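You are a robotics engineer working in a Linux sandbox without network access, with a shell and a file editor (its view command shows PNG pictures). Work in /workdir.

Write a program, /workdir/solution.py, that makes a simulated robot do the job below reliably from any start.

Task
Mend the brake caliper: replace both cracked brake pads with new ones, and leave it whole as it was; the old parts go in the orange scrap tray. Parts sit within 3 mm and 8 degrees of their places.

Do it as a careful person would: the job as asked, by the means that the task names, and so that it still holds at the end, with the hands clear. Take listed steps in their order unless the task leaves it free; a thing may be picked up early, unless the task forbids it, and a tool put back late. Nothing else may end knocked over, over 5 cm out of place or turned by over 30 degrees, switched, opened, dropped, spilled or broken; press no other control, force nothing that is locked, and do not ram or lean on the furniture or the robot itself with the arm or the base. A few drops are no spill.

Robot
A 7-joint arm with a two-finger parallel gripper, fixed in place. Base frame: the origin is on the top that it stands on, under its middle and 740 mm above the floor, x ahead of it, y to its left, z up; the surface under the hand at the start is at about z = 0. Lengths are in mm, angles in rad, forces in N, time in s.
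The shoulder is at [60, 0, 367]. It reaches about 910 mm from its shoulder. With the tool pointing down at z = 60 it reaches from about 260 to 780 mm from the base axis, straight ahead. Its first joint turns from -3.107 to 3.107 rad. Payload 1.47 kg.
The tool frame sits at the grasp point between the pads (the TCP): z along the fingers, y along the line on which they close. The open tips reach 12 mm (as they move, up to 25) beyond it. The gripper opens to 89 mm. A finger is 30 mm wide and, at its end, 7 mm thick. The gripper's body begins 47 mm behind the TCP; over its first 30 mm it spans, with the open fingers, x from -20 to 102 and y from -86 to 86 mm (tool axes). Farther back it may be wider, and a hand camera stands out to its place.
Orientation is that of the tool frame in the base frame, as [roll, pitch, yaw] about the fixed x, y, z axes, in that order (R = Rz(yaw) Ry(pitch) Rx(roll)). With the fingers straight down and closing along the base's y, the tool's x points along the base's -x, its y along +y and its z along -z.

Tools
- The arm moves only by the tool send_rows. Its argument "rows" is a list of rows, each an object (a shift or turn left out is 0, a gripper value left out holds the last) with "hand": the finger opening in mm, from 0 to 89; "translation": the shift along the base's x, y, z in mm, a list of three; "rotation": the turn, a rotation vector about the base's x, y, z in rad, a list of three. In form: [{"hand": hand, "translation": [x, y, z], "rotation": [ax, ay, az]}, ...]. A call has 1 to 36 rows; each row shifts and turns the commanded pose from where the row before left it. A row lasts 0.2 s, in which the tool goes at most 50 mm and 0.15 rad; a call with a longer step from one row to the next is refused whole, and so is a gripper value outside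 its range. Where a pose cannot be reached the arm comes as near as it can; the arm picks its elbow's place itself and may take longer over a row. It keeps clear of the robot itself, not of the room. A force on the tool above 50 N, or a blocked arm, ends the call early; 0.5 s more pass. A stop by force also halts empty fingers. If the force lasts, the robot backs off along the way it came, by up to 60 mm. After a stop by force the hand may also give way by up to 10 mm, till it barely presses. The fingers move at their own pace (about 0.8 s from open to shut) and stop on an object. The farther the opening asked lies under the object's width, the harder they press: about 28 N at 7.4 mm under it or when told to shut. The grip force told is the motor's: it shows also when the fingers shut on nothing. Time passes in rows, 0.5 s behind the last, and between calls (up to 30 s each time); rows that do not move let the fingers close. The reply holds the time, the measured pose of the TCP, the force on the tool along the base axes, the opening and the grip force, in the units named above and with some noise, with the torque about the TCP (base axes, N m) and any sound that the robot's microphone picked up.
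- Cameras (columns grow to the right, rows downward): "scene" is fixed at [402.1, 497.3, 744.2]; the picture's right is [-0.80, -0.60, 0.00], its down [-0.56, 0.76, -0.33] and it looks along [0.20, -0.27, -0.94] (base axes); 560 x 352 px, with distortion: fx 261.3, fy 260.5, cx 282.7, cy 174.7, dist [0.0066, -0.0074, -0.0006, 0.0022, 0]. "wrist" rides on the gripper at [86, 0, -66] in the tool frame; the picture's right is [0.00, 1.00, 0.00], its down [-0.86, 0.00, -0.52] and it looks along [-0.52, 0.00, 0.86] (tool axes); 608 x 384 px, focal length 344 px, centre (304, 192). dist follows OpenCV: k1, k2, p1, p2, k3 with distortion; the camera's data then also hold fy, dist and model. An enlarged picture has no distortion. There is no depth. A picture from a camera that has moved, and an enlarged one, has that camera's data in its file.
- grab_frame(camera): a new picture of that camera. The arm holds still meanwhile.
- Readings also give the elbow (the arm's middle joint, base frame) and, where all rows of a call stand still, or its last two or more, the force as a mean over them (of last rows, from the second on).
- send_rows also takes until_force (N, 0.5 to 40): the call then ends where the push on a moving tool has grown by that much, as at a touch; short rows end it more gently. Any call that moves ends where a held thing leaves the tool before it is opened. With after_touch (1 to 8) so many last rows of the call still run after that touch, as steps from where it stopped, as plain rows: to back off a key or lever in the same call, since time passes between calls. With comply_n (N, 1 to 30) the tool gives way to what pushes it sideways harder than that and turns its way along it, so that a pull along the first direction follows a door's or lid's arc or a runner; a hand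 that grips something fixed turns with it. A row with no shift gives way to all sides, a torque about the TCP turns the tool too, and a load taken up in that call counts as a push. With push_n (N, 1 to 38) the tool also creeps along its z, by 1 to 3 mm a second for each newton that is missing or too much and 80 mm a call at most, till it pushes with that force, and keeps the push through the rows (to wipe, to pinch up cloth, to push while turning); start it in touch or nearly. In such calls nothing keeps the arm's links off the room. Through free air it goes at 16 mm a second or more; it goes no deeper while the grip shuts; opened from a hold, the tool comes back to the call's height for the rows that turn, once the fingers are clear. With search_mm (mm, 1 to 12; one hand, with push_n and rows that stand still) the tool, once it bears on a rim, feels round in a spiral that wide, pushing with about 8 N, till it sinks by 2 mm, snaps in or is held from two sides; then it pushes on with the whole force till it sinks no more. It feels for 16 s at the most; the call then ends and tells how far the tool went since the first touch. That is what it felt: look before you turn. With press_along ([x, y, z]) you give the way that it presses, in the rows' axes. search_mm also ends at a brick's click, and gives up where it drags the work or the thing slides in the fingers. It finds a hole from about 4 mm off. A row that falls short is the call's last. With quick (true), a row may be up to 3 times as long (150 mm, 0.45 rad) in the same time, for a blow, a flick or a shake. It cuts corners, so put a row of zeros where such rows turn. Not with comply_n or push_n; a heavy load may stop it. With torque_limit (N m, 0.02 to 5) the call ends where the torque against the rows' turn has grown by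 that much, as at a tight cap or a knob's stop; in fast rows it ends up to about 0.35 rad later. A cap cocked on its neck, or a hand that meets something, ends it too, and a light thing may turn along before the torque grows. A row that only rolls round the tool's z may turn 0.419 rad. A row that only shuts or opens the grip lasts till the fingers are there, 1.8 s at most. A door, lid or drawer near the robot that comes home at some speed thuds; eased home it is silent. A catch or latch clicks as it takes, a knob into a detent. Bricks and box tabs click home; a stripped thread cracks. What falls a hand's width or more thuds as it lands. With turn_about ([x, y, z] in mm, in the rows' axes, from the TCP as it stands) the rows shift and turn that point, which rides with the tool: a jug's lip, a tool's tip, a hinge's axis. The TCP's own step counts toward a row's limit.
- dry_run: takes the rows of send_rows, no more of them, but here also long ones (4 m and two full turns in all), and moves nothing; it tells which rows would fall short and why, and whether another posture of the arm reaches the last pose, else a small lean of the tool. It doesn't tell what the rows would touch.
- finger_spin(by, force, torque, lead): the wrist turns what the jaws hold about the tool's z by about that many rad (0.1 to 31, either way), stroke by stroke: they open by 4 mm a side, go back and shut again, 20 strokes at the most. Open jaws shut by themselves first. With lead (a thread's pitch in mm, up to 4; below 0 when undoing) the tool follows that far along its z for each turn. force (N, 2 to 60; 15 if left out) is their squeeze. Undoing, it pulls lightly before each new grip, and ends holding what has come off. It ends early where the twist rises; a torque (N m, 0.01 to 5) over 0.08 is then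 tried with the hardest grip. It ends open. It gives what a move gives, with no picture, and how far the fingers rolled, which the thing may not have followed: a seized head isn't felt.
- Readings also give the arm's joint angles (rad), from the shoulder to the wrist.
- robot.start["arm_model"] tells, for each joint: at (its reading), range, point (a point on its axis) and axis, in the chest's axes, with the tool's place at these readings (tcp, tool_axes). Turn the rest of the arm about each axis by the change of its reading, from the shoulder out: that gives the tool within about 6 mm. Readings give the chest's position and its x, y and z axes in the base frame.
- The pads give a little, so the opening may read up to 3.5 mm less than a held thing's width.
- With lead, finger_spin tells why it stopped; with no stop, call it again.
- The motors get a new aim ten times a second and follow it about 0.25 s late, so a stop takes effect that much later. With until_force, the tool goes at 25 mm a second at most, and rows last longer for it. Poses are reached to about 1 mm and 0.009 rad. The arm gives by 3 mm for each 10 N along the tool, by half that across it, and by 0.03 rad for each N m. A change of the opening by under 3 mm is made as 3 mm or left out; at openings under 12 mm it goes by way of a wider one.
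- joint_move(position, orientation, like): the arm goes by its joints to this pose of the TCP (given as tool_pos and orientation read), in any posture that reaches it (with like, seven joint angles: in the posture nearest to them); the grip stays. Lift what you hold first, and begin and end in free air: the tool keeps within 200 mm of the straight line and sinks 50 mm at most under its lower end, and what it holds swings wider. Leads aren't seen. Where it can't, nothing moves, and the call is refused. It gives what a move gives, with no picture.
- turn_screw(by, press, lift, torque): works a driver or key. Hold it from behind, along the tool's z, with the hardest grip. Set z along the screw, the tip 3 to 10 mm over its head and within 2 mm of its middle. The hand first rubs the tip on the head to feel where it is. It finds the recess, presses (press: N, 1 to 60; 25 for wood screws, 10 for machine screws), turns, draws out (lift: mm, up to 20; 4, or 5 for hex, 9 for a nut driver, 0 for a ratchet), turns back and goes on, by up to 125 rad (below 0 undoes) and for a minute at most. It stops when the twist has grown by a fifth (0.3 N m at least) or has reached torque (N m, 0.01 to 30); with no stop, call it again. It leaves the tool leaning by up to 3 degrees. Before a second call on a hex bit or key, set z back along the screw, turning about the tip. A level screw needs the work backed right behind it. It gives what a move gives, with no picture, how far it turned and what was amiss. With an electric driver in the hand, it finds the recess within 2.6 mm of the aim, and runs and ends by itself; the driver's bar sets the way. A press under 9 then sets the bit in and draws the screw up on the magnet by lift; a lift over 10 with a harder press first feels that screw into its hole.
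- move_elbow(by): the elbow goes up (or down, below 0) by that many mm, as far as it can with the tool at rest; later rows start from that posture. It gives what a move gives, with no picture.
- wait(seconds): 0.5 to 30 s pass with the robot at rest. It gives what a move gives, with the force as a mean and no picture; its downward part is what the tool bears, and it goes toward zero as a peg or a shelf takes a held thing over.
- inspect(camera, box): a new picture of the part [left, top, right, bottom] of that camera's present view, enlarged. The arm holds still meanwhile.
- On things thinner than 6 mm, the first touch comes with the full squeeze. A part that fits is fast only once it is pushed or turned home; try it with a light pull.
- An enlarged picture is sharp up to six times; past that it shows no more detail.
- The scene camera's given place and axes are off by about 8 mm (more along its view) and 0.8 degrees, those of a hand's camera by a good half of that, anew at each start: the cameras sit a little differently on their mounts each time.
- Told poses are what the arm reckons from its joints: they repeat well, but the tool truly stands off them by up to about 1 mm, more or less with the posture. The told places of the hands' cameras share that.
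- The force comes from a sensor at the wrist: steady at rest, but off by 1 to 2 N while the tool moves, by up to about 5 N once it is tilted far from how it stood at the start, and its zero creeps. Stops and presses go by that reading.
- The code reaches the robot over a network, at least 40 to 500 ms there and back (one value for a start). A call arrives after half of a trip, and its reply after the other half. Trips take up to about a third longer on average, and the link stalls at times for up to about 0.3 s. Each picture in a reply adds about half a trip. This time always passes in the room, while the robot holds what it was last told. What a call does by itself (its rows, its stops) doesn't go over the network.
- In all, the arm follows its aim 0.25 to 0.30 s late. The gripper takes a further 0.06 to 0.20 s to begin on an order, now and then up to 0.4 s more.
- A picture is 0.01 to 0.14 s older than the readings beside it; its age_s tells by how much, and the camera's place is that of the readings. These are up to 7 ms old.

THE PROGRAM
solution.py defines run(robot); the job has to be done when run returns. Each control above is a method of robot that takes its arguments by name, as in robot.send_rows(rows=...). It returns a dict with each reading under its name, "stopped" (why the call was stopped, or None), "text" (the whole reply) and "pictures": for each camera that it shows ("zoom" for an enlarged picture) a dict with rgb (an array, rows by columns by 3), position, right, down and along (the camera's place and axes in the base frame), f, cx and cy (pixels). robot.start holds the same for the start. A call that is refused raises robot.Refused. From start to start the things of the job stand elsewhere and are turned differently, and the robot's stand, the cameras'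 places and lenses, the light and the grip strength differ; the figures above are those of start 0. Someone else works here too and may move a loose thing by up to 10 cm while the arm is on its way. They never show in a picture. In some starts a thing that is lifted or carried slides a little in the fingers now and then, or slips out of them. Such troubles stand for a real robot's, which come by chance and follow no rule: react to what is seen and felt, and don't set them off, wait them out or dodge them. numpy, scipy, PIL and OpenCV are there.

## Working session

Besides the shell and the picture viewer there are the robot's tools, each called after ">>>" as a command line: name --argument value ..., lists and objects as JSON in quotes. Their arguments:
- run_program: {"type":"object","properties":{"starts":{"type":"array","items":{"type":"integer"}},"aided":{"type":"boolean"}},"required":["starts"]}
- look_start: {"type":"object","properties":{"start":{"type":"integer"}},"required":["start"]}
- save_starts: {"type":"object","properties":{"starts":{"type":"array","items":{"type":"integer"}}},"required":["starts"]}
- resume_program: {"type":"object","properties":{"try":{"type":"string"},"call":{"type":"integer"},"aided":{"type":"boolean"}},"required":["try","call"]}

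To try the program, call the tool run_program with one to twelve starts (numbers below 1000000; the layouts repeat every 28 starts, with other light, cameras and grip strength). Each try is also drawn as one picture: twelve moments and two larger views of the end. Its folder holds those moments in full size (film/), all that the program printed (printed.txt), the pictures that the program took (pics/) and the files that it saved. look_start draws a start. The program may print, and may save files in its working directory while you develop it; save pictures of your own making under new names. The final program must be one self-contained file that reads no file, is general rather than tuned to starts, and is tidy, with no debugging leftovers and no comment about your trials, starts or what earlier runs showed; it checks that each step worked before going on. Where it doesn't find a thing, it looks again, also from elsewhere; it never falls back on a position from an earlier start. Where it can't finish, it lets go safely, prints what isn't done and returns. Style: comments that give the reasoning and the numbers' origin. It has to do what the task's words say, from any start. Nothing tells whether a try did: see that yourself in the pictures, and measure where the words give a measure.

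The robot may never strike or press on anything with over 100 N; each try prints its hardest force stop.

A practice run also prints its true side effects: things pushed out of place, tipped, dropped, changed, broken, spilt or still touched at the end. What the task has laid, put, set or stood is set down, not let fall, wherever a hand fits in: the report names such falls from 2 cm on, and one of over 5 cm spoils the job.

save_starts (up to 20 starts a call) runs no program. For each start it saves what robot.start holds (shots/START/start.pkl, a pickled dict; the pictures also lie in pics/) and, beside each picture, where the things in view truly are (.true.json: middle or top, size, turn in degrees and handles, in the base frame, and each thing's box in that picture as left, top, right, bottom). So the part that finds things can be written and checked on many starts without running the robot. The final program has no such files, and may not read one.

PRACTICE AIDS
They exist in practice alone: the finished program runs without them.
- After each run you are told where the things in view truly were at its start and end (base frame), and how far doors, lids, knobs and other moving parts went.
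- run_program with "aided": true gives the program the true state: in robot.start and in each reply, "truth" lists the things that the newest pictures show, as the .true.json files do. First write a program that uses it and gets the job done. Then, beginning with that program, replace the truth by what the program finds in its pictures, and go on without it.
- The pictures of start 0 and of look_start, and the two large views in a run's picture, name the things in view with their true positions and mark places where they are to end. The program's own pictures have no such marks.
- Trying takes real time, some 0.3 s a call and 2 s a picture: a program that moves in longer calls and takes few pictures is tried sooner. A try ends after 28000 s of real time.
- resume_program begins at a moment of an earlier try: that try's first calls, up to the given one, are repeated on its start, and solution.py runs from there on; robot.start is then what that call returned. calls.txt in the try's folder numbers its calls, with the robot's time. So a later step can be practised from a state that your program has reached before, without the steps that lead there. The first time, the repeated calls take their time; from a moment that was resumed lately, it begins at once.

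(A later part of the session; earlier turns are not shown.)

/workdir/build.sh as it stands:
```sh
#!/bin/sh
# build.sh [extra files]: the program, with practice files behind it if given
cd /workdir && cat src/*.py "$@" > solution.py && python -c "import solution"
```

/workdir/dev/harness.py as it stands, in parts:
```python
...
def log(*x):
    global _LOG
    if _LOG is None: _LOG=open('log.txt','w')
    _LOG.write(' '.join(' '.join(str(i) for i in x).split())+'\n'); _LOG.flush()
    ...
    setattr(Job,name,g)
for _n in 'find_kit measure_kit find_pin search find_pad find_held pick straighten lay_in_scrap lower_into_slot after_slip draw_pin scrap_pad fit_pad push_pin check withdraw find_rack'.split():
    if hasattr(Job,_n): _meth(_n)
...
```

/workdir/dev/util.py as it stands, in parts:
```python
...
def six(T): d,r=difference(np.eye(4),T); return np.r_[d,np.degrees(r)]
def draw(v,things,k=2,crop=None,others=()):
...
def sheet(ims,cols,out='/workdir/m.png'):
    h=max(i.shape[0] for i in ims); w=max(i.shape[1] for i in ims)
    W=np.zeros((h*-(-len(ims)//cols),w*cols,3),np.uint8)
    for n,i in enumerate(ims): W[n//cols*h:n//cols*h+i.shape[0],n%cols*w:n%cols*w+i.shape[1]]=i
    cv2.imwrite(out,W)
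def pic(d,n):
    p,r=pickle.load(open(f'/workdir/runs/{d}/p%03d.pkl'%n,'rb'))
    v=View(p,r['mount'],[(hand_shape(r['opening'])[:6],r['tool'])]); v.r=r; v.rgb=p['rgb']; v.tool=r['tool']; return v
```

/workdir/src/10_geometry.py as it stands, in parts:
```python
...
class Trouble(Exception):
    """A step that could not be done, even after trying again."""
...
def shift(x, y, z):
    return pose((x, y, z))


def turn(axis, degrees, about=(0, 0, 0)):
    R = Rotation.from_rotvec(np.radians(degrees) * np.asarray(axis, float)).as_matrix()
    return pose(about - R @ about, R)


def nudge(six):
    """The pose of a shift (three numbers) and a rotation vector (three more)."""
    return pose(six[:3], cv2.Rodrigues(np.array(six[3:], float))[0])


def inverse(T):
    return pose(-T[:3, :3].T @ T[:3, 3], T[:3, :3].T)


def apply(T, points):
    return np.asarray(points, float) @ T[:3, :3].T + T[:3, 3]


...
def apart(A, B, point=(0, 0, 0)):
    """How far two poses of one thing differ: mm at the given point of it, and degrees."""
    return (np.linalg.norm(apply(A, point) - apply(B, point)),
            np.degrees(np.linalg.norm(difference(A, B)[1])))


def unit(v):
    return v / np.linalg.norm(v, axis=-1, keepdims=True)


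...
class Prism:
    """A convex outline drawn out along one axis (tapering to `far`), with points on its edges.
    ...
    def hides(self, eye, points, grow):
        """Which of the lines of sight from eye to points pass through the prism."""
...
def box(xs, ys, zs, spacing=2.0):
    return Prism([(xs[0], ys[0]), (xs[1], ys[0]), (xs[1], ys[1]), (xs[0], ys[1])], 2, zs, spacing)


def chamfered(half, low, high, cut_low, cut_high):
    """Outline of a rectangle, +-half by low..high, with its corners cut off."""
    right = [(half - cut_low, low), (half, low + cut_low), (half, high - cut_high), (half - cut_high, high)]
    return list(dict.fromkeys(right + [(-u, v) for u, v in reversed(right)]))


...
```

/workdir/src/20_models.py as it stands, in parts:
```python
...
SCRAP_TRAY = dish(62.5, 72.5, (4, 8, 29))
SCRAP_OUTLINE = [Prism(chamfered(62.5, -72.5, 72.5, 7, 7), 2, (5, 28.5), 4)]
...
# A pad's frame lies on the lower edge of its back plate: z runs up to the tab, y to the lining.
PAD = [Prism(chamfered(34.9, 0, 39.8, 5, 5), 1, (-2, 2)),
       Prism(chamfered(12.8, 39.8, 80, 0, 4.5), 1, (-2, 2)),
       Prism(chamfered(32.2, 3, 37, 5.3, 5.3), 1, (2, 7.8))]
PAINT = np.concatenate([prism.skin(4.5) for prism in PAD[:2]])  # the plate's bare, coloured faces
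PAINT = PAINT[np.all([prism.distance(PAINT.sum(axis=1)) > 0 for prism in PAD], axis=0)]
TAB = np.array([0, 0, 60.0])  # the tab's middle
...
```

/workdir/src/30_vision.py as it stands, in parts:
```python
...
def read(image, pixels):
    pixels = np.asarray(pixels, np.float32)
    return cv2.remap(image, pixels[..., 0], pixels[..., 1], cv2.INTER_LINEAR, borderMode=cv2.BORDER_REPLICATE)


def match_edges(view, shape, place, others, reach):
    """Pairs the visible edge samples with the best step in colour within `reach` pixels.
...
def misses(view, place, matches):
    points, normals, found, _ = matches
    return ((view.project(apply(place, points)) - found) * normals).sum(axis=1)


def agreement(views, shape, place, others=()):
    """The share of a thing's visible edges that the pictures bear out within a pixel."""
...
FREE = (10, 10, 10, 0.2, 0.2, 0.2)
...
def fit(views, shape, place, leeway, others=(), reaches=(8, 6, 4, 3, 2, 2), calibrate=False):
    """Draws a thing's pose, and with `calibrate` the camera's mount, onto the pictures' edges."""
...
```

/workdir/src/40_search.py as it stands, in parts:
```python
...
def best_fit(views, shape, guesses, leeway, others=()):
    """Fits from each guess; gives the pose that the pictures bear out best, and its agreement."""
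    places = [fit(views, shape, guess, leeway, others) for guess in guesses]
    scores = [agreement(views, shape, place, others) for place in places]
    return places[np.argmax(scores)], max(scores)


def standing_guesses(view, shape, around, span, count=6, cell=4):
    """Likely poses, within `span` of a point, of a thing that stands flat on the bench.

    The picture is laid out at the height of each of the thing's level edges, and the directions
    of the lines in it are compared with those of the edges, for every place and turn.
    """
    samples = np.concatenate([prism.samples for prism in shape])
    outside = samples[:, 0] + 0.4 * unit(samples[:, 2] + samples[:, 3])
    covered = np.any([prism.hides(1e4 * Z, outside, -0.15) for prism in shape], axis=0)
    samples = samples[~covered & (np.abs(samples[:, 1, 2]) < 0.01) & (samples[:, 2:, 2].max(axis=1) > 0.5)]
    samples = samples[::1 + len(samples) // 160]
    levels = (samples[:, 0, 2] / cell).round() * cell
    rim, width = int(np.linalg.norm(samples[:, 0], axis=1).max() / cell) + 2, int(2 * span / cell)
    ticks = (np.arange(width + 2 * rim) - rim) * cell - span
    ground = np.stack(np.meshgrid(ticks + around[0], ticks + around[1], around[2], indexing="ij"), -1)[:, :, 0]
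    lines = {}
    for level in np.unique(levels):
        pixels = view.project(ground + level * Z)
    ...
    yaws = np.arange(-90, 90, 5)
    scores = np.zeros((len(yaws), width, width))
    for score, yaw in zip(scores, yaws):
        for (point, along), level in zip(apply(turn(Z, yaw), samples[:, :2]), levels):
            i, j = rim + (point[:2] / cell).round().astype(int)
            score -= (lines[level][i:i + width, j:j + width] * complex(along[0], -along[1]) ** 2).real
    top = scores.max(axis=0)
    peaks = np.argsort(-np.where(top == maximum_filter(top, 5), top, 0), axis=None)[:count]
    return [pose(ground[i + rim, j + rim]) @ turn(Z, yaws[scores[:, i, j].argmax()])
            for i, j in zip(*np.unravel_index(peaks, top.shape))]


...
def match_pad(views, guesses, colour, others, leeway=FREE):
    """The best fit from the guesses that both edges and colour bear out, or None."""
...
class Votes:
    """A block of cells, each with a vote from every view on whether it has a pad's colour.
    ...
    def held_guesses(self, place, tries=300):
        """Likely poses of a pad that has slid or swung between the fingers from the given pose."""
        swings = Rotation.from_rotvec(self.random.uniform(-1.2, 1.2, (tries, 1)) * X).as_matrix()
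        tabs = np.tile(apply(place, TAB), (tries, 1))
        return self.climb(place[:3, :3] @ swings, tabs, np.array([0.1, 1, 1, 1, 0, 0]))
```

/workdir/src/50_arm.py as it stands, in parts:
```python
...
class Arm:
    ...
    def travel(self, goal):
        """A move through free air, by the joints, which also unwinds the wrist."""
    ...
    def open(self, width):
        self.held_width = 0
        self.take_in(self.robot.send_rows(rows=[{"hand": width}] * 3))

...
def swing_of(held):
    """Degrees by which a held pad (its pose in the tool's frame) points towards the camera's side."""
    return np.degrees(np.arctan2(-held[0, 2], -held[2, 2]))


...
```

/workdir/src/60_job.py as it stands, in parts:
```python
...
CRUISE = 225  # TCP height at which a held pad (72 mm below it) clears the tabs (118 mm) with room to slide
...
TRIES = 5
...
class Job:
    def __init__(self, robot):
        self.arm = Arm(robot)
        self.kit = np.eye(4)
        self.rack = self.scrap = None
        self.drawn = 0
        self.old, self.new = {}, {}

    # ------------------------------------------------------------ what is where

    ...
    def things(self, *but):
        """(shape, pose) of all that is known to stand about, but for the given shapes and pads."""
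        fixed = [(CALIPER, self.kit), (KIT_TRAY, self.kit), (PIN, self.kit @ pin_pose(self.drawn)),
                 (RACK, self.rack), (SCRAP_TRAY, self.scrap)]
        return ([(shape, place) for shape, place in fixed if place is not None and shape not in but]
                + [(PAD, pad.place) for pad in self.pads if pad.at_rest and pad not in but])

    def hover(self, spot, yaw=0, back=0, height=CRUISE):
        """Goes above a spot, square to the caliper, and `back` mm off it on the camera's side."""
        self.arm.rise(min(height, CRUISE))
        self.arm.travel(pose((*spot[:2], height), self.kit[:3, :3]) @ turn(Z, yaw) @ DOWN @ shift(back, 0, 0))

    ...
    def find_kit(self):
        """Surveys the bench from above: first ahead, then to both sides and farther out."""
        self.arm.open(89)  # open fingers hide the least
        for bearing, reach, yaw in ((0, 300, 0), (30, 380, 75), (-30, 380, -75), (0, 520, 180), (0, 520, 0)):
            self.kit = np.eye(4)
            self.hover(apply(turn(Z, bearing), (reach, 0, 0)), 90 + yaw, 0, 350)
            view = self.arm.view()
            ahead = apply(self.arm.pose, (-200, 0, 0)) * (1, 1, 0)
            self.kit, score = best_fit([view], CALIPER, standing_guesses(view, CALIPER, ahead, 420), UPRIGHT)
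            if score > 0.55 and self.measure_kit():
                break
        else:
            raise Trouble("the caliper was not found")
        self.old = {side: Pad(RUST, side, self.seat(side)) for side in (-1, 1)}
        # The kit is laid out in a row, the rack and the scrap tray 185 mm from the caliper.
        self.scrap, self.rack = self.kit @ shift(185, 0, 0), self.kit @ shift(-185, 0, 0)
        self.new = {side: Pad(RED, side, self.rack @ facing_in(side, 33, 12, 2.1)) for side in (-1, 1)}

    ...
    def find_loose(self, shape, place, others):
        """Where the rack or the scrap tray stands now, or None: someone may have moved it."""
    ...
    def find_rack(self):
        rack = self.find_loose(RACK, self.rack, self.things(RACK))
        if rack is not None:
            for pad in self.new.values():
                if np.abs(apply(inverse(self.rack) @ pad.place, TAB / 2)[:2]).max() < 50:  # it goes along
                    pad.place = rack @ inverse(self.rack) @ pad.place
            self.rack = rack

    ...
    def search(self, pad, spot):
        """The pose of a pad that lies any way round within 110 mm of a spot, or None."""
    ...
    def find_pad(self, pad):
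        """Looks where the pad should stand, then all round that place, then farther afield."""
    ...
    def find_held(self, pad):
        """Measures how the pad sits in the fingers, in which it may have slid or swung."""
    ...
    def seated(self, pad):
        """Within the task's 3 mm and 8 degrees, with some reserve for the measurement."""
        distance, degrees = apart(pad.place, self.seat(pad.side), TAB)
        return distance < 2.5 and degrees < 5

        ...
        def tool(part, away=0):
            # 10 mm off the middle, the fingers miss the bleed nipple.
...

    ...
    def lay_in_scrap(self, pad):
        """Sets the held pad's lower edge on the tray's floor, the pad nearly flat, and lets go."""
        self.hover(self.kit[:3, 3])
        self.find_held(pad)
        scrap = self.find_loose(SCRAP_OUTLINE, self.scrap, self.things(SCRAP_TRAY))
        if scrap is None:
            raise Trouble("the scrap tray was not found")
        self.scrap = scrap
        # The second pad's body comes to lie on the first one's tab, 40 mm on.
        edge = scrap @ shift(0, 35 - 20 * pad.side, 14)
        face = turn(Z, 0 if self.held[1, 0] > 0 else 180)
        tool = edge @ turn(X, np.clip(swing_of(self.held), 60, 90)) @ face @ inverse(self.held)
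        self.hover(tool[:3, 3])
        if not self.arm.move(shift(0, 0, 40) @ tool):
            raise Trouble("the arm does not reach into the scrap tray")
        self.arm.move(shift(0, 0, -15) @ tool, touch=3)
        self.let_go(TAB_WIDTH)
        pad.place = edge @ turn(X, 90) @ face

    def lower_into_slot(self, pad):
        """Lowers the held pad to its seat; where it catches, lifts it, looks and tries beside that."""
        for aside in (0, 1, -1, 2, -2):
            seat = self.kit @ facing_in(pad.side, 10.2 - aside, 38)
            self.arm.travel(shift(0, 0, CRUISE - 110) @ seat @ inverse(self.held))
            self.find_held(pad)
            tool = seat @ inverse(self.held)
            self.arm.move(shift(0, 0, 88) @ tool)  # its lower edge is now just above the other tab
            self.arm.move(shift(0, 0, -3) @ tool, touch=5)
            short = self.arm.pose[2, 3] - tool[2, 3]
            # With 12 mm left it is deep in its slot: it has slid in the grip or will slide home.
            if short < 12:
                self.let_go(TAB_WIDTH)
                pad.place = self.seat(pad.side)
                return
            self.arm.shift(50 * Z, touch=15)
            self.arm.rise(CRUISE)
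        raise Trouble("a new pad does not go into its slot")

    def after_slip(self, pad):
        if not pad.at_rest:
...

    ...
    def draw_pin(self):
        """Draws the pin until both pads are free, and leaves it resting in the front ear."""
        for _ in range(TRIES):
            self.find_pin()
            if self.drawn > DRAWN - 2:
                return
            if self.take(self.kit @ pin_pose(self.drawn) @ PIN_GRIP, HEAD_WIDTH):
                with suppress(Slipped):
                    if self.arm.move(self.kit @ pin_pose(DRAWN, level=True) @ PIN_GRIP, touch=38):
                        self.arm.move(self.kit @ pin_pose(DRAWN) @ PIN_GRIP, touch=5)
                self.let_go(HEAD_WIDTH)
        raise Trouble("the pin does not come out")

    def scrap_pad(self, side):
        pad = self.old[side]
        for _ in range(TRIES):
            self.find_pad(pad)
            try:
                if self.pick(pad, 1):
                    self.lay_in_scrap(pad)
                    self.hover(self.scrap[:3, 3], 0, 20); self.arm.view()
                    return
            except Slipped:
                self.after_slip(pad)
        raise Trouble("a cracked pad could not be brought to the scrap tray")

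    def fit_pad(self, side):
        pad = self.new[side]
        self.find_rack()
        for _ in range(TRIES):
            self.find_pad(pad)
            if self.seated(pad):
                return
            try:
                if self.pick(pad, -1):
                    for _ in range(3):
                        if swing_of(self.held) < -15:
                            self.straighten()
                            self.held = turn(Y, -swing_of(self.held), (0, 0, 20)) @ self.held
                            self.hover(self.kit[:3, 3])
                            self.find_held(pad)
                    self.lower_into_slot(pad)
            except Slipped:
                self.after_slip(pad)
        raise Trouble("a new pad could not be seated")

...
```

View /workdir/m.png

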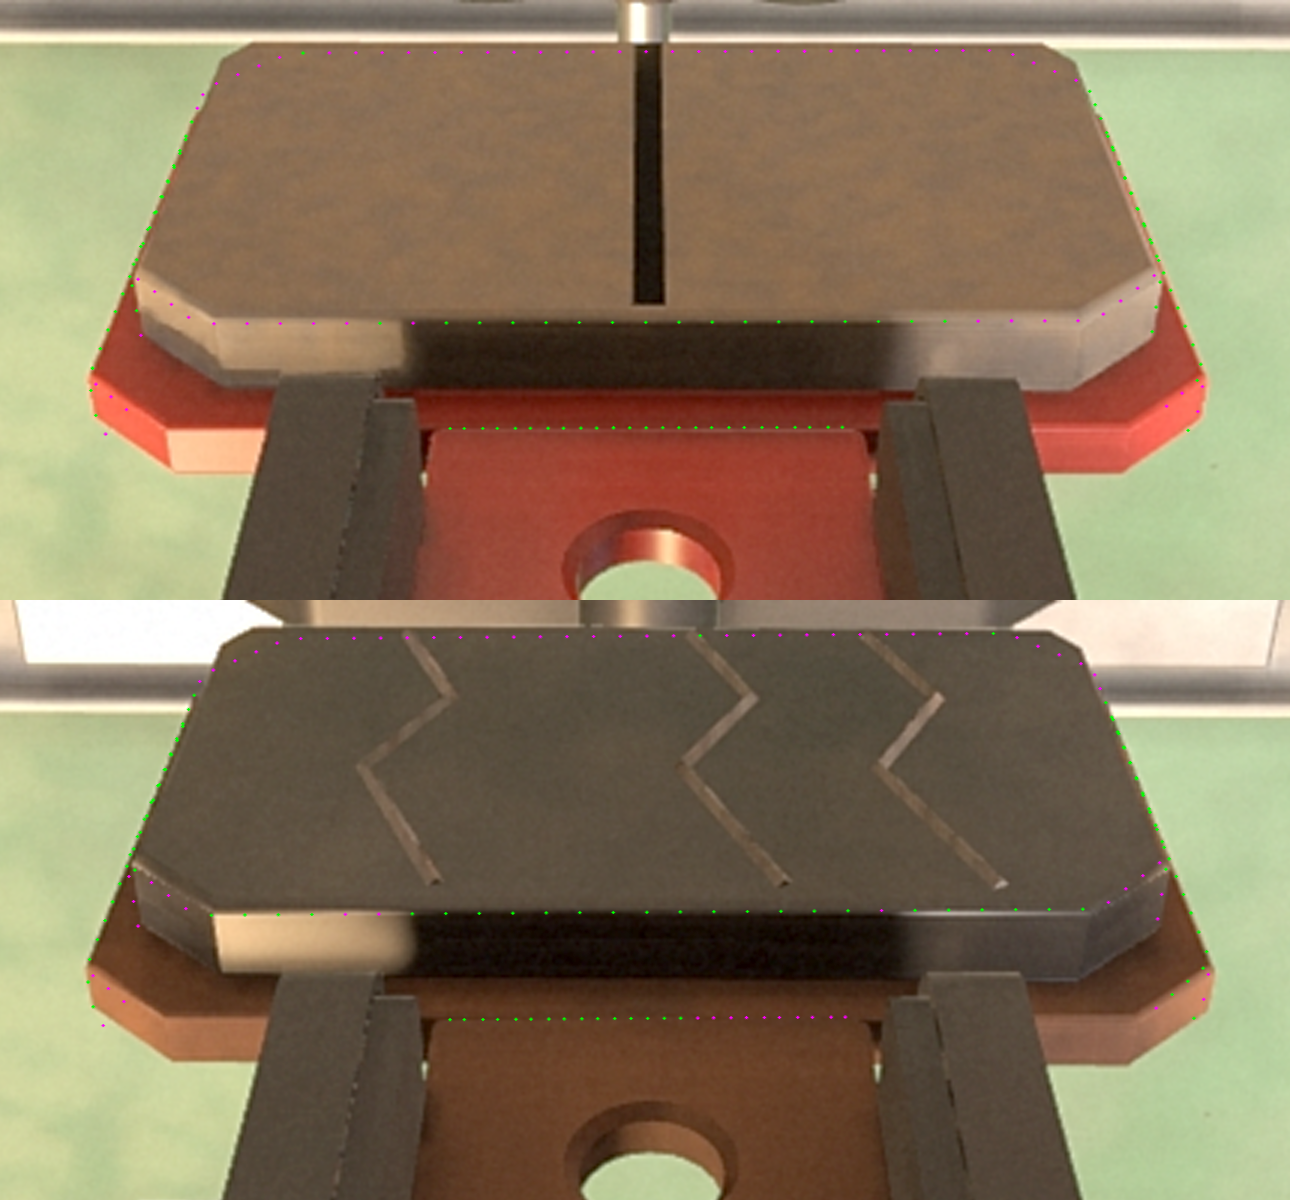

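```bash
cd /workdir && export OMP_NUM_THREADS=1 && cat > dev/m10.py <<'E'
exec(open('/workdir/dev/util.py').read())
from scipy.optimize import least_squares
names='hw sh ch tw top tc lw l0 l1 lc lt t'.split()
P=np.array([34.9,39.8,5,12.8,80,4.5,32.2,2,37,5.3,7.8,2.])
sig=np.array([.05,.3,1,.3,.2,1,1,2,1,1,.5,.1])
def mk(P,sp=2):
    hw,sh,ch,tw,top,tc,lw,l0,l1,lc,lt,t=P
    return [Prism(chamfered(hw,0,sh,ch,ch),1,(-t,t),sp),Prism(chamfered(tw,sh,top,0,tc),1,(-t,t),sp),Prism(chamfered(lw,l0,l1,lc,lc),1,(t,lt),sp)]
def corners(P): return np.vstack([p.corners for p in mk(P,0)])
groups=[(52,53),(80,81),(111,112),(139,140)]
V=[[pic('013_start1',n) for n in g] for g in groups]
for g in V:
    for v in g:
        gap=v.r['opening']/2
        v.screens=[([box((-14,14),(s*(gap+2),s*(gap+8)),(-47,23),0) for s in(-1,1)],v.tool)]
pl=[g[0].tool@g[0].r['held'] for g in V]; pl0=list(pl); P0=P.copy()
for it in range(4):
    S=mk(P); C=corners(P)
    pl=[fit(g,S,p,FREE,reaches=(8,6,4,3,2,2) if it==0 else (3,2)) for g,p in zip(V,pl)]
    obs=[]
    for i,(g,p) in enumerate(zip(V,pl)):
        for v in g:
            m=match_edges(v,S,p,[],3)
            # express the points as blends of two corners
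            W=np.zeros((len(m[0]),len(C))); off=0; pairs=[]
            for pr in S:
                n=len(pr.corners)//2
                pairs+=[(off+k+a,off+k+(a+1)%n) for k in(0,n) for a in range(n)]+[(off+a,off+a+n) for a in range(n)]; off+=2*n
            pairs=np.array(pairs); A,B=C[pairs[:,0]],C[pairs[:,1]]
            for k,q in enumerate(m[0]):
                t=(((q-A)*(B-A)).sum(1)/((B-A)**2).sum(1)).clip(0,1); e=np.linalg.norm(A+t[:,None]*(B-A)-q,axis=1).argmin()
                W[k,pairs[e,0]]=1-t[e]; W[k,pairs[e,1]]=t[e]
            obs.append((i,v,W,m))
    def res(x):
        C=corners(x[:len(P)]); r=[(x[:len(P)]-P0)/sig]
        for i,v,W,m in obs: r.append(misses(v,pl[i]@nudge(x[len(P)+6*i:][:6]),(W@C,*m[1:]))*m[3])
        return np.concatenate(r)
    s=least_squares(res,np.r_[P,np.zeros(6*len(V))],loss='cauchy',f_scale=.7,x_scale=np.r_[np.ones(len(P)),[1,1,1,.02,.02,.02]*len(V)])
    P=s.x[:len(P)]; pl=[p@nudge(s.x[len(P)+6*i:][:6]) for i,p in enumerate(pl)]
    print(dict(zip(names,P.round(2).tolist())))
S=mk(P)
for g,p,q in zip(V,pl,pl0): print(six(inverse(q)@p),agreement(g,S,p),g[0].r['opening'], swing_of(inverse(g[0].tool)@p))
sheet([draw(g[1],[(S,p)],2,crop=(90,0,520,384)) for g,p in list(zip(V,pl))[2:]],2)
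E
python3 dev/m10.py
```

```text
{'hw': 34.91, 'sh': 39.81, 'ch': 5.27, 'tw': 12.75, 'top': 79.88, 'tc': 4.35, 'lw': 32.22, 'l0': 1.1, 'l1': 36.85, 'lc': 5.56, 'lt': 7.53, 't': 1.75}
{'hw': 34.91, 'sh': 39.83, 'ch': 5.24, 'tw': 12.74, 'top': 79.87, 'tc': 4.28, 'lw': 32.21, 'l0': 1.16, 'l1': 36.88, 'lc': 5.55, 'lt': 7.53, 't': 1.73}
{'hw': 34.91, 'sh': 39.83, 'ch': 5.23, 'tw': 12.74, 'top': 79.88, 'tc': 4.22, 'lw': 32.2, 'l0': 1.18, 'l1': 36.9, 'lc': 5.55, 'lt': 7.53, 't': 1.72}
{'hw': 34.91, 'sh': 39.83, 'ch': 5.23, 'tw': 12.75, 'top': 79.88, 'tc': 4.21, 'lw': 32.2, 'l0': 1.15, 'l1': 36.9, 'lc': 5.56, 'lt': 7.53, 't': 1.72}
[-0.16 -0.16  0.47 -0.27 -0.06 -0.19] 0.8102766798418972 26.0 -0.21499249108882915
[-0.41  0.09  0.17  0.21 -0.03  0.08] 0.7914285714285715 26.0 -0.3143185225605348
[ 0.44 -0.53  0.01  0.56  0.06 -0.04] 0.8142292490118577 26.0 0.5432758456669299
[-0.25  0.48  0.32  0.04 -0.16 -0.2 ] 0.7846607669616519 26.0 0.039009064881458735
```

View /workdir/m.png

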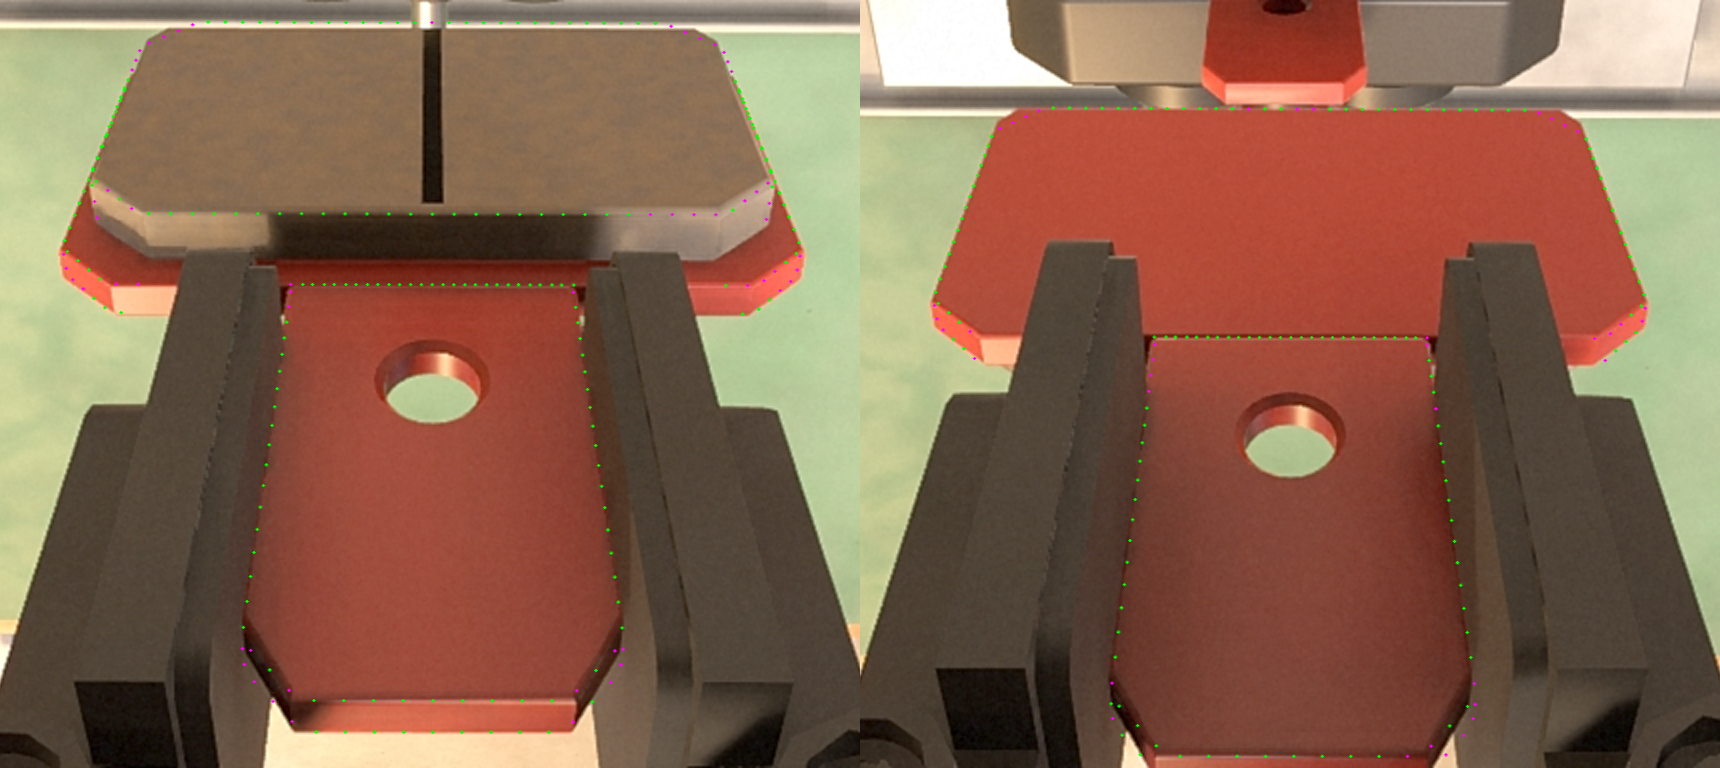

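```bash
cd /workdir && python3 - <<'E'
import re
def sub(f,a,b):
    s=open(f).read(); assert s.count(a)==1,(f,a,s.count(a)); open(f,'w').write(s.replace(a,b))
f='src/20_models.py'
sub(f,"""PAD = [Prism(chamfered(34.9, 0, 39.8, 5, 5), 1, (-2, 2)),
       Prism(chamfered(12.8, 39.8, 80, 0, 4.5), 1, (-2, 2)),
       Prism(chamfered(32.2, 3, 37, 5.3, 5.3), 1, (2, 7.8))]""","""PAD = [Prism(chamfered(34.9, 0, 39.8, 5.2, 5.2), 1, (-1.8, 1.8)),
       Prism(chamfered(12.8, 39.8, 79.9, 0, 4.3), 1, (-1.8, 1.8)),
       Prism(chamfered(32.2, 2.5, 36.9, 5.5, 5.5), 1, (1.8, 7.6))]""")
f='src/40_search.py'
sub(f,'''def standing_guesses(view, shape, around, span, count=6, cell=4):
    """Likely poses, within `span` of a point, of a thing that stands flat on the bench.

    The picture is laid out at the height of each of the thing's level edges, and the directions
    of the lines in it are compared with those of the edges, for every place and turn.
    """
    samples = np.concatenate([prism.samples for prism in shape])
    outside = samples[:, 0] + 0.4 * unit(samples[:, 2] + samples[:, 3])
    covered = np.any([prism.hides(1e4 * Z, outside, -0.15) for prism in shape], axis=0)
''','''def standing_guesses(view, shape, around, span, count=6, stance=np.eye(4), cell=4):
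    """Likely poses, within `span` of a point, of a thing that rests level in the given stance.

    The picture is laid out at the height of each of the thing's level edges, and the directions
    of the lines in it are compared with those of the edges, for every place and half a turn.
    """
    samples = np.concatenate([prism.samples for prism in shape])
    outside = samples[:, 0] + 0.4 * unit(samples[:, 2] + samples[:, 3])
    covered = np.any([prism.hides(1e4 * stance[2, :3], outside, -0.15) for prism in shape], axis=0)
    samples = samples @ stance[:3, :3].T
    samples[:, 0] += stance[:3, 3]
''')
sub(f,"turn(Z, yaws[scores[:, i, j].argmax()])\n","turn(Z, yaws[scores[:, i, j].argmax()]) @ stance\n")
f='src/60_job.py'
sub(f,"""        self.old, self.new = {}, {}
""","""        self.old, self.new = {}, {}
        self.held = None  # the pose of the pad last taken, in the tool's frame
""")
sub(f,'''        view = self.arm.view()
        place, low = self.arm.pose @ self.held, apply(self.arm.pose, (0, 0, 25)) - 90
        guesses = [place, *Votes([view], pad.colour, [], [], low, low + 180).held_guesses(place)]
        place = match_pad([view], guesses, pad.colour, [])
        if place is not None:
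            close = self.arm.view(apply(place, PAINT[:, 0]))
            self.held = inverse(self.arm.pose) @ fit([close], PAD, place, FREE, reaches=(4, 3, 2, 2))
        return place is not None
''','''        for yaw in (20, -20, 50):  # turned, so that no line of the kit runs beside an edge of the pad
            self.hover(self.kit[:3, 3], yaw)
            view = self.arm.view()
            place, low = self.arm.pose @ self.held, apply(self.arm.pose, (0, 0, 25)) - 90
            guesses = [place, *Votes([view], pad.colour, [], [], low, low + 180).held_guesses(place)]
            place = match_pad([view], guesses, pad.colour, [])
            if place is not None:
                close = self.arm.view(apply(place, PAINT[:, 0]))
                self.held = inverse(self.arm.pose) @ fit([close], PAD, place, FREE, reaches=(4, 3, 2, 2))
                return

    def find_scrap(self):
        scrap = self.find_loose(SCRAP_OUTLINE, self.scrap, self.things(SCRAP_TRAY))
        if scrap is None:
            raise Trouble("the scrap tray was not found")
        self.scrap = scrap

    def in_scrap(self, pad):
        """Looks for the pad in the scrap tray: by its edges, as rust and orange are much alike."""
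        others = self.things(pad)
        for yaw in (0, 90):
            self.hover(self.scrap[:3, 3], yaw, 0, 190)
            view = self.arm.view()
            guesses = [pad.place]
            for heading, face in product((0, 180), repeat=2):
                flat = turn(Z, heading) @ shift(0, 40, 13) @ turn(X, 90) @ turn(Z, face) @ shift(0, -3, 0)
                guesses += standing_guesses(view, PAD, self.scrap[:3, 3], 48, 2, flat)
            for guess in guesses:
                place, score = best_fit([view], PAD, [guess], FREE, others)
                inside = np.all(np.abs(apply(inverse(self.scrap) @ place, TAB / 2)) < (55, 65, 29))
                if score > 0.55 and inside and all(apart(place, other, TAB / 2)[0] > 8 for _, other in others):
                    pad.place, pad.at_rest = place, True
                    return True
        return False
''')
sub(f,'''        self.hover(self.kit[:3, 3])
        self.find_held(pad)
        scrap = self.find_loose(SCRAP_OUTLINE, self.scrap, self.things(SCRAP_TRAY))
        if scrap is None:
            raise Trouble("the scrap tray was not found")
        self.scrap = scrap
''','''        self.find_held(pad)
        self.find_scrap()
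''')
sub(f,"edge = scrap @","edge = self.scrap @")
sub(f,'''            self.arm.travel(shift(0, 0, CRUISE - 110) @ seat @ inverse(self.held))
            self.find_held(pad)
            tool = seat @ inverse(self.held)
''','''            self.find_held(pad)
            tool = seat @ inverse(self.held)
            self.arm.travel(shift(0, 0, CRUISE - 110) @ tool)
''')
sub(f,'''                    self.lay_in_scrap(pad)
                    self.hover(self.scrap[:3, 3], 0, 20); self.arm.view()
                    return
            except Slipped:
                self.after_slip(pad)
''','''                    self.lay_in_scrap(pad)
            except Slipped:
                self.after_slip(pad)
            if np.linalg.norm((pad.place - self.scrap)[:2, 3]) < 120:
                self.find_scrap()
                if self.in_scrap(pad):
                    return
''')
sub(f,'''        self.find_rack()
        for _ in range(TRIES):
            self.find_pad(pad)
            if self.seated(pad):
''','''        for _ in range(TRIES):
            if not self.seated(pad):
                self.find_rack()
            self.find_pad(pad)
            if self.seated(pad):
''')
sub(f,'''                            self.hover(self.kit[:3, 3])
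                            self.find_held(pad)
''','''                            self.find_held(pad)
''')
sub('dev/harness.py',"withdraw find_rack'","withdraw find_rack find_scrap in_scrap'")
E
cat > dev/sum.py <<'E'
import sys,glob,re,os
for d in sorted(sum((glob.glob(f'/workdir/runs/{a}*') for a in sys.argv[1:]),[]),key=lambda d:(d.split('_')[0],int(re.findall(r'start(\d+)',d)[0]))):
    if not os.path.exists(d+'/log.txt'): print(os.path.basename(d),open(d+'/printed.txt').read()[:150].strip()); continue
    L=open(d+'/log.txt').read().splitlines()
    c=lambda s:sum(s in l for l in L)
    t=[re.search(r' t(\d+)',l) for l in L]; t=[m.group(1) for m in t if m]
    sc={}; sec=''
    for l in L:
        if l.startswith('=='): sec=l[3:]
        if l.startswith('> best_fit'): sc.setdefault(re.search(r"'(\w+)'",l).group(1)[:3],[]).append(l.split("'")[-2][2:] )
        if l.startswith('> match_pad'): sc.setdefault(sec[-4:],[]).append('--' if 'None' in l else l.split("'")[-2].split()[0][2:])
    ev={k:c(s)-n for k,s,n in(('slip','== after_slip',0),('search','== search',0),('straighten','== straighten',0),('pick','== pick',4),('held','== find_held',4),('pin','== find_pin',4),('push','touch=8',5),('refused','REFUSED',0),('crash','Traceback',0)) if c(s)!=n}
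    print(os.path.basename(d),open(d+'/printed.txt').read()[:60].split(':')[0 if 'Done' in open(d+'/printed.txt').read() else 1],t[-1],ev or '',' '.join(k+':'+','.join(v) for k,v in sc.items()) if '-v' in sys.argv else ' '.join(k+min(v) for k,v in sc.items()))
E
./build.sh dev/harness.py; python3 dev/sum.py 013 -v
```

```text
013_start1 Done 244  CAL:79 PIN:77,72,76,82 _pad:90,94,80,68,96,95,89,96 held:85,89,81,88 SCR:90,88 RAC:94,96
```

>>> run_program --starts '[2,5,10,13,14,23]' --aided true

```text
start 2: the program ran to its end; ended at 104 s after 62 calls; force stops 0; side effects: none; picture: runs/014_start2/film.png
truly, at the start (base frame, mm): new brake pad middle [185.0, 201.0, 52.0], turned 0.0 degrees; new brake pad middle [185.0, 259.0, 52.0], turned 180.0 degrees; pad pin middle [370.0, 222.0, 90.0], turned 0.0 degrees; cracked brake pad middle [370.0, 223.0, 78.0], turned 0.0 degrees; cracked brake pad middle [370.0, 237.0, 78.0], turned 180.0 degrees; scrap top [555.0, 230.0, 8.0], turned 0.0 degrees; leaflet middle [434.0, 495.0, 133.0], turned 2.0 degrees; brake caliper middle [370.0, 230.0, 51.0], turned 0.0 degrees; grey job tray middle [370.0, 230.0, 6.0], turned 0.0 degrees; pad rack middle [185.0, 230.0, 16.0], turned 0.0 degrees; orange scrap tray middle [555.0, 230.0, 17.0], turned 0.0 degrees
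truly, at the end (base frame, mm): new brake pad middle [185.0, 201.0, 52.0], turned 0.0 degrees; new brake pad middle [185.0, 259.0, 52.0], turned -180.0 degrees; pad pin middle [370.0, 172.0, 87.0], turned 0.0 degrees; cracked brake pad middle [534.0, 219.0, 13.0], turned 141.0 degrees; cracked brake pad middle [370.0, 237.0, 78.0], turned -180.0 degrees; scrap top [554.0, 230.0, 8.0], turned 0.0 degrees; orange scrap tray middle [554.0, 230.0, 17.0], turned 0.0 degrees; brake caliper middle [370.0, 230.0, 51.0], turned 0.0 degrees; grey job tray middle [370.0, 230.0, 6.0], turned 0.0 degrees; leaflet middle [434.0, 495.0, 133.0], turned 2.0 degrees; finned derby cover middle [805.0, 227.0, 14.0], turned -160.0 degrees; inner release ramp middle [756.0, 97.0, 12.0], turned 155.0 degrees; adjuster nut middle [730.0, 36.0, 13.0], turned 0.0 degrees; release parts board middle [800.0, 73.0, 10.0], turned 0.0 degrees; lock spring middle [810.0, 37.0, 16.0], turned 0.0 degrees; outer release ramp middle [855.0, 93.0, 12.0], turned 0.0 degrees
Stopped: the arm does not reach into the scrap tray. Not done: put the front cracked pad in the scrap tray; put the back cracked pad in the scrap tray; fit the front new pad; fit the back new pad; push the pin home; check the caliper.

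start 5: the program ran to its end; ended at 153 s after 97 calls; force stops 0; side effects: none; picture: runs/014_start5/film.png
truly, at the start (base frame, mm): new brake pad middle [235.0, 201.0, 52.0], turned 0.0 degrees; new brake pad middle [235.0, 259.0, 52.0], turned 180.0 degrees; pad pin middle [420.0, 222.0, 90.0], turned 0.0 degrees; cracked brake pad middle [420.0, 223.0, 78.0], turned 0.0 degrees; cracked brake pad middle [420.0, 237.0, 78.0], turned 180.0 degrees; scrap top [605.0, 230.0, 8.0], turned 0.0 degrees; brake caliper middle [420.0, 230.0, 51.0], turned 0.0 degrees; grey job tray middle [420.0, 230.0, 6.0], turned 0.0 degrees
truly, at the end (base frame, mm): new brake pad middle [235.0, 201.0, 52.0], turned 0.0 degrees; new brake pad middle [235.0, 259.0, 52.0], turned -180.0 degrees; pad pin middle [420.0, 173.0, 88.0], turned 0.0 degrees; cracked brake pad middle [605.0, 247.0, 13.0], turned 0.0 degrees; cracked brake pad middle [645.0, 226.0, 26.0], turned -106.0 degrees; scrap top [605.0, 230.0, 8.0], turned 0.0 degrees; orange scrap tray middle [605.0, 230.0, 17.0], turned 0.0 degrees; brake caliper middle [420.0, 230.0, 51.0], turned 0.0 degrees; finned derby cover middle [855.0, 227.0, 14.0], turned -160.0 degrees; grey job tray middle [420.0, 230.0, 6.0], turned 0.0 degrees; leaflet middle [523.0, 516.0, 133.0], turned -12.0 degrees; pad rack middle [235.0, 230.0, 16.0], turned 0.0 degrees
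Stopped: the arm does not reach into the scrap tray. Not done: put the back cracked pad in the scrap tray; fit the front new pad; fit the back new pad; push the pin home; check the caliper.

start 10: the program ran to its end; ended at 93 s after 65 calls; force stops 0; side effects: none; picture: runs/014_start10/film.png
truly, at the start (base frame, mm): new brake pad middle [185.0, 201.0, 52.0], turned 0.0 degrees; new brake pad middle [185.0, 259.0, 52.0], turned 180.0 degrees; pad pin middle [370.0, 222.0, 90.0], turned 0.0 degrees; cracked brake pad middle [370.0, 223.0, 78.0], turned 0.0 degrees; cracked brake pad middle [370.0, 237.0, 78.0], turned 180.0 degrees; scrap top [555.0, 230.0, 8.0], turned 0.0 degrees; brake caliper middle [370.0, 230.0, 51.0], turned 0.0 degrees; orange scrap tray middle [555.0, 230.0, 17.0], turned 0.0 degrees; grey job tray middle [370.0, 230.0, 6.0], turned 0.0 degrees; adjuster nut middle [730.0, 36.0, 13.0], turned 0.0 degrees; inner release ramp middle [756.0, 97.0, 12.0], turned 155.0 degrees; pad rack middle [185.0, 230.0, 16.0], turned 0.0 degrees
truly, at the end (base frame, mm): new brake pad middle [185.0, 201.0, 52.0], turned 0.0 degrees; new brake pad middle [185.0, 259.0, 52.0], turned -180.0 degrees; pad pin middle [370.0, 173.0, 88.0], turned 0.0 degrees; cracked brake pad middle [543.0, 221.0, 13.0], turned 140.0 degrees; cracked brake pad middle [370.0, 237.0, 78.0], turned -180.0 degrees; scrap top [555.0, 230.0, 8.0], turned 0.0 degrees; orange scrap tray middle [555.0, 230.0, 17.0], turned 0.0 degrees; brake caliper middle [370.0, 230.0, 51.0], turned 0.0 degrees; leaflet middle [412.0, 463.0, 133.0], turned -6.0 degrees; grey job tray middle [370.0, 230.0, 6.0], turned 0.0 degrees; finned derby cover middle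 [805.0, 227.0, 14.0], turned -160.0 degrees; inner release ramp middle [756.0, 97.0, 12.0], turned 155.0 degrees; adjuster nut middle [730.0, 36.0, 13.0], turned 0.0 degrees; release parts board middle [800.0, 73.0, 10.0], turned 0.0 degrees; lock spring middle [810.0, 37.0, 16.0], turned 0.0 degrees; outer release ramp middle [855.0, 93.0, 12.0], turned 0.0 degrees
Stopped: the arm does not reach into the scrap tray. Not done: put the front cracked pad in the scrap tray; put the back cracked pad in the scrap tray; fit the front new pad; fit the back new pad; push the pin home; check the caliper.

start 13: the program ran to its end; ended at 98 s after 65 calls; force stops 0; side effects: none; picture: runs/014_start13/film.png
truly, at the start (base frame, mm): new brake pad middle [235.0, 201.0, 52.0], turned 0.0 degrees; new brake pad middle [235.0, 259.0, 52.0], turned 180.0 degrees; pad pin middle [420.0, 222.0, 90.0], turned 0.0 degrees; cracked brake pad middle [420.0, 223.0, 78.0], turned 0.0 degrees; cracked brake pad middle [420.0, 237.0, 78.0], turned 180.0 degrees; scrap top [605.0, 230.0, 8.0], turned 0.0 degrees; yellow cloth middle [8.0, 316.0, 23.0], its own corners [[-89.0, 282.0, 1.0], [9.0, 366.0, 1.0], [121.0, 286.0, 1.0], [87.0, 313.0, 19.0]], 18% lying open; pad rack middle [235.0, 230.0, 16.0], turned 0.0 degrees; leaflet middle [460.0, 438.0, 133.0], turned 0.0 degrees; brake caliper middle [420.0, 230.0, 51.0], turned 0.0 degrees
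truly, at the end (base frame, mm): new brake pad middle [235.0, 203.0, 52.0], turned 0.0 degrees; new brake pad middle [235.0, 260.0, 52.0], turned -180.0 degrees; pad pin middle [424.0, 181.0, 88.0], turned 3.0 degrees; cracked brake pad middle [517.0, 222.0, 25.0], turned 0.0 degrees; cracked brake pad middle [420.0, 244.0, 78.0], turned -177.0 degrees; scrap top [613.0, 233.0, 8.0], turned -1.0 degrees; brake caliper middle [421.0, 237.0, 51.0], turned 3.0 degrees; grey job tray middle [420.0, 232.0, 6.0], turned 0.0 degrees; orange scrap tray middle [613.0, 233.0, 17.0], turned -1.0 degrees; leaflet middle [460.0, 438.0, 133.0], turned 0.0 degrees; pad rack middle [235.0, 231.0, 16.0], turned 0.0 degrees; adjuster nut middle [780.0, 36.0, 13.0], turned 0.0 degrees; inner release ramp middle [806.0, 97.0, 12.0], turned 155.0 degrees; finned derby cover middle [855.0, 227.0, 14.0], turned -160.0 degrees
Stopped: the arm does not reach into the scrap tray. Not done: put the front cracked pad in the scrap tray; put the back cracked pad in the scrap tray; fit the front new pad; fit the back new pad; push the pin home; check the caliper.

start 14: the program ran to its end; ended at 233 s after 182 calls; force stops 0; side effects: none; picture: runs/014_start14/film.png
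truly, at the start (base frame, mm): new brake pad middle [235.0, 151.0, 52.0], turned 0.0 degrees; new brake pad middle [235.0, 209.0, 52.0], turned 180.0 degrees; pad pin middle [420.0, 172.0, 90.0], turned 0.0 degrees; cracked brake pad middle [420.0, 173.0, 78.0], turned 0.0 degrees; cracked brake pad middle [420.0, 187.0, 78.0], turned 180.0 degrees; scrap top [605.0, 180.0, 8.0], turned 0.0 degrees; brake caliper middle [420.0, 180.0, 51.0], turned 0.0 degrees; grey job tray middle [420.0, 180.0, 6.0], turned 0.0 degrees; orange scrap tray middle [605.0, 180.0, 17.0], turned 0.0 degrees; pad rack middle [235.0, 180.0, 16.0], turned 0.0 degrees; leaflet middle [369.0, 407.0, 133.0], turned -6.0 degrees
truly, at the end (base frame, mm): new brake pad middle [421.0, 173.0, 78.0], turned 0.0 degrees; new brake pad middle [420.0, 187.0, 78.0], turned 180.0 degrees; pad pin middle [420.0, 172.0, 90.0], turned -1.0 degrees; cracked brake pad middle [606.0, 197.0, 13.0], turned 0.0 degrees; cracked brake pad middle [608.0, 151.0, 17.0], turned -180.0 degrees; scrap top [605.0, 180.0, 8.0], turned 0.0 degrees; brake caliper middle [420.0, 180.0, 51.0], turned 0.0 degrees; grey job tray middle [420.0, 180.0, 6.0], turned 0.0 degrees; leaflet middle [369.0, 407.0, 133.0], turned -6.0 degrees; pad rack middle [235.0, 180.0, 16.0], turned 0.0 degrees; orange scrap tray middle [605.0, 180.0, 17.0], turned 0.0 degrees
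Done: both pads are replaced, the pin is home and the cracked pads are in the scrap tray.

start 23: the program ran to its end; ended at 272 s after 182 calls; force stops 0; side effects: none; picture: runs/014_start23/film.png
truly, at the start (base frame, mm): new brake pad middle [238.0, 47.0, 52.0], turned -45.0 degrees; new brake pad middle [278.0, 88.0, 52.0], turned 135.0 degrees; pad pin middle [383.0, -69.0, 90.0], turned -45.0 degrees; cracked brake pad middle [384.0, -69.0, 78.0], turned -45.0 degrees; cracked brake pad middle [394.0, -58.0, 78.0], turned 135.0 degrees; scrap top [520.0, -194.0, 8.0], turned -45.0 degrees; orange scrap tray middle [520.0, -194.0, 17.0], turned -45.0 degrees; brake caliper middle [389.0, -63.0, 51.0], turned -45.0 degrees; adjuster nut middle [506.0, -455.0, 13.0], turned -45.0 degrees; grey job tray middle [389.0, -63.0, 6.0], turned -45.0 degrees; inner release ramp middle [568.0, -430.0, 12.0], turned 110.0 degrees
truly, at the end (base frame, mm): new brake pad middle [384.0, -68.0, 78.0], turned -45.0 degrees; new brake pad middle [395.0, -59.0, 78.0], turned 135.0 degrees; pad pin middle [383.0, -69.0, 90.0], turned -45.0 degrees; cracked brake pad middle [534.0, -185.0, 13.0], turned -45.0 degrees; cracked brake pad middle [499.0, -214.0, 17.0], turned 134.0 degrees; scrap top [520.0, -194.0, 8.0], turned -45.0 degrees; brake caliper middle [389.0, -63.0, 51.0], turned -45.0 degrees; grey job tray middle [389.0, -63.0, 6.0], turned -45.0 degrees; pad rack middle [258.0, 67.0, 16.0], turned -45.0 degrees; orange scrap tray middle [520.0, -194.0, 17.0], turned -45.0 degrees; leaflet middle [681.0, 54.0, 133.0], turned -29.0 degrees
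Done: both pads are replaced, the pin is home and the cracked pads are in the scrap tray.
```

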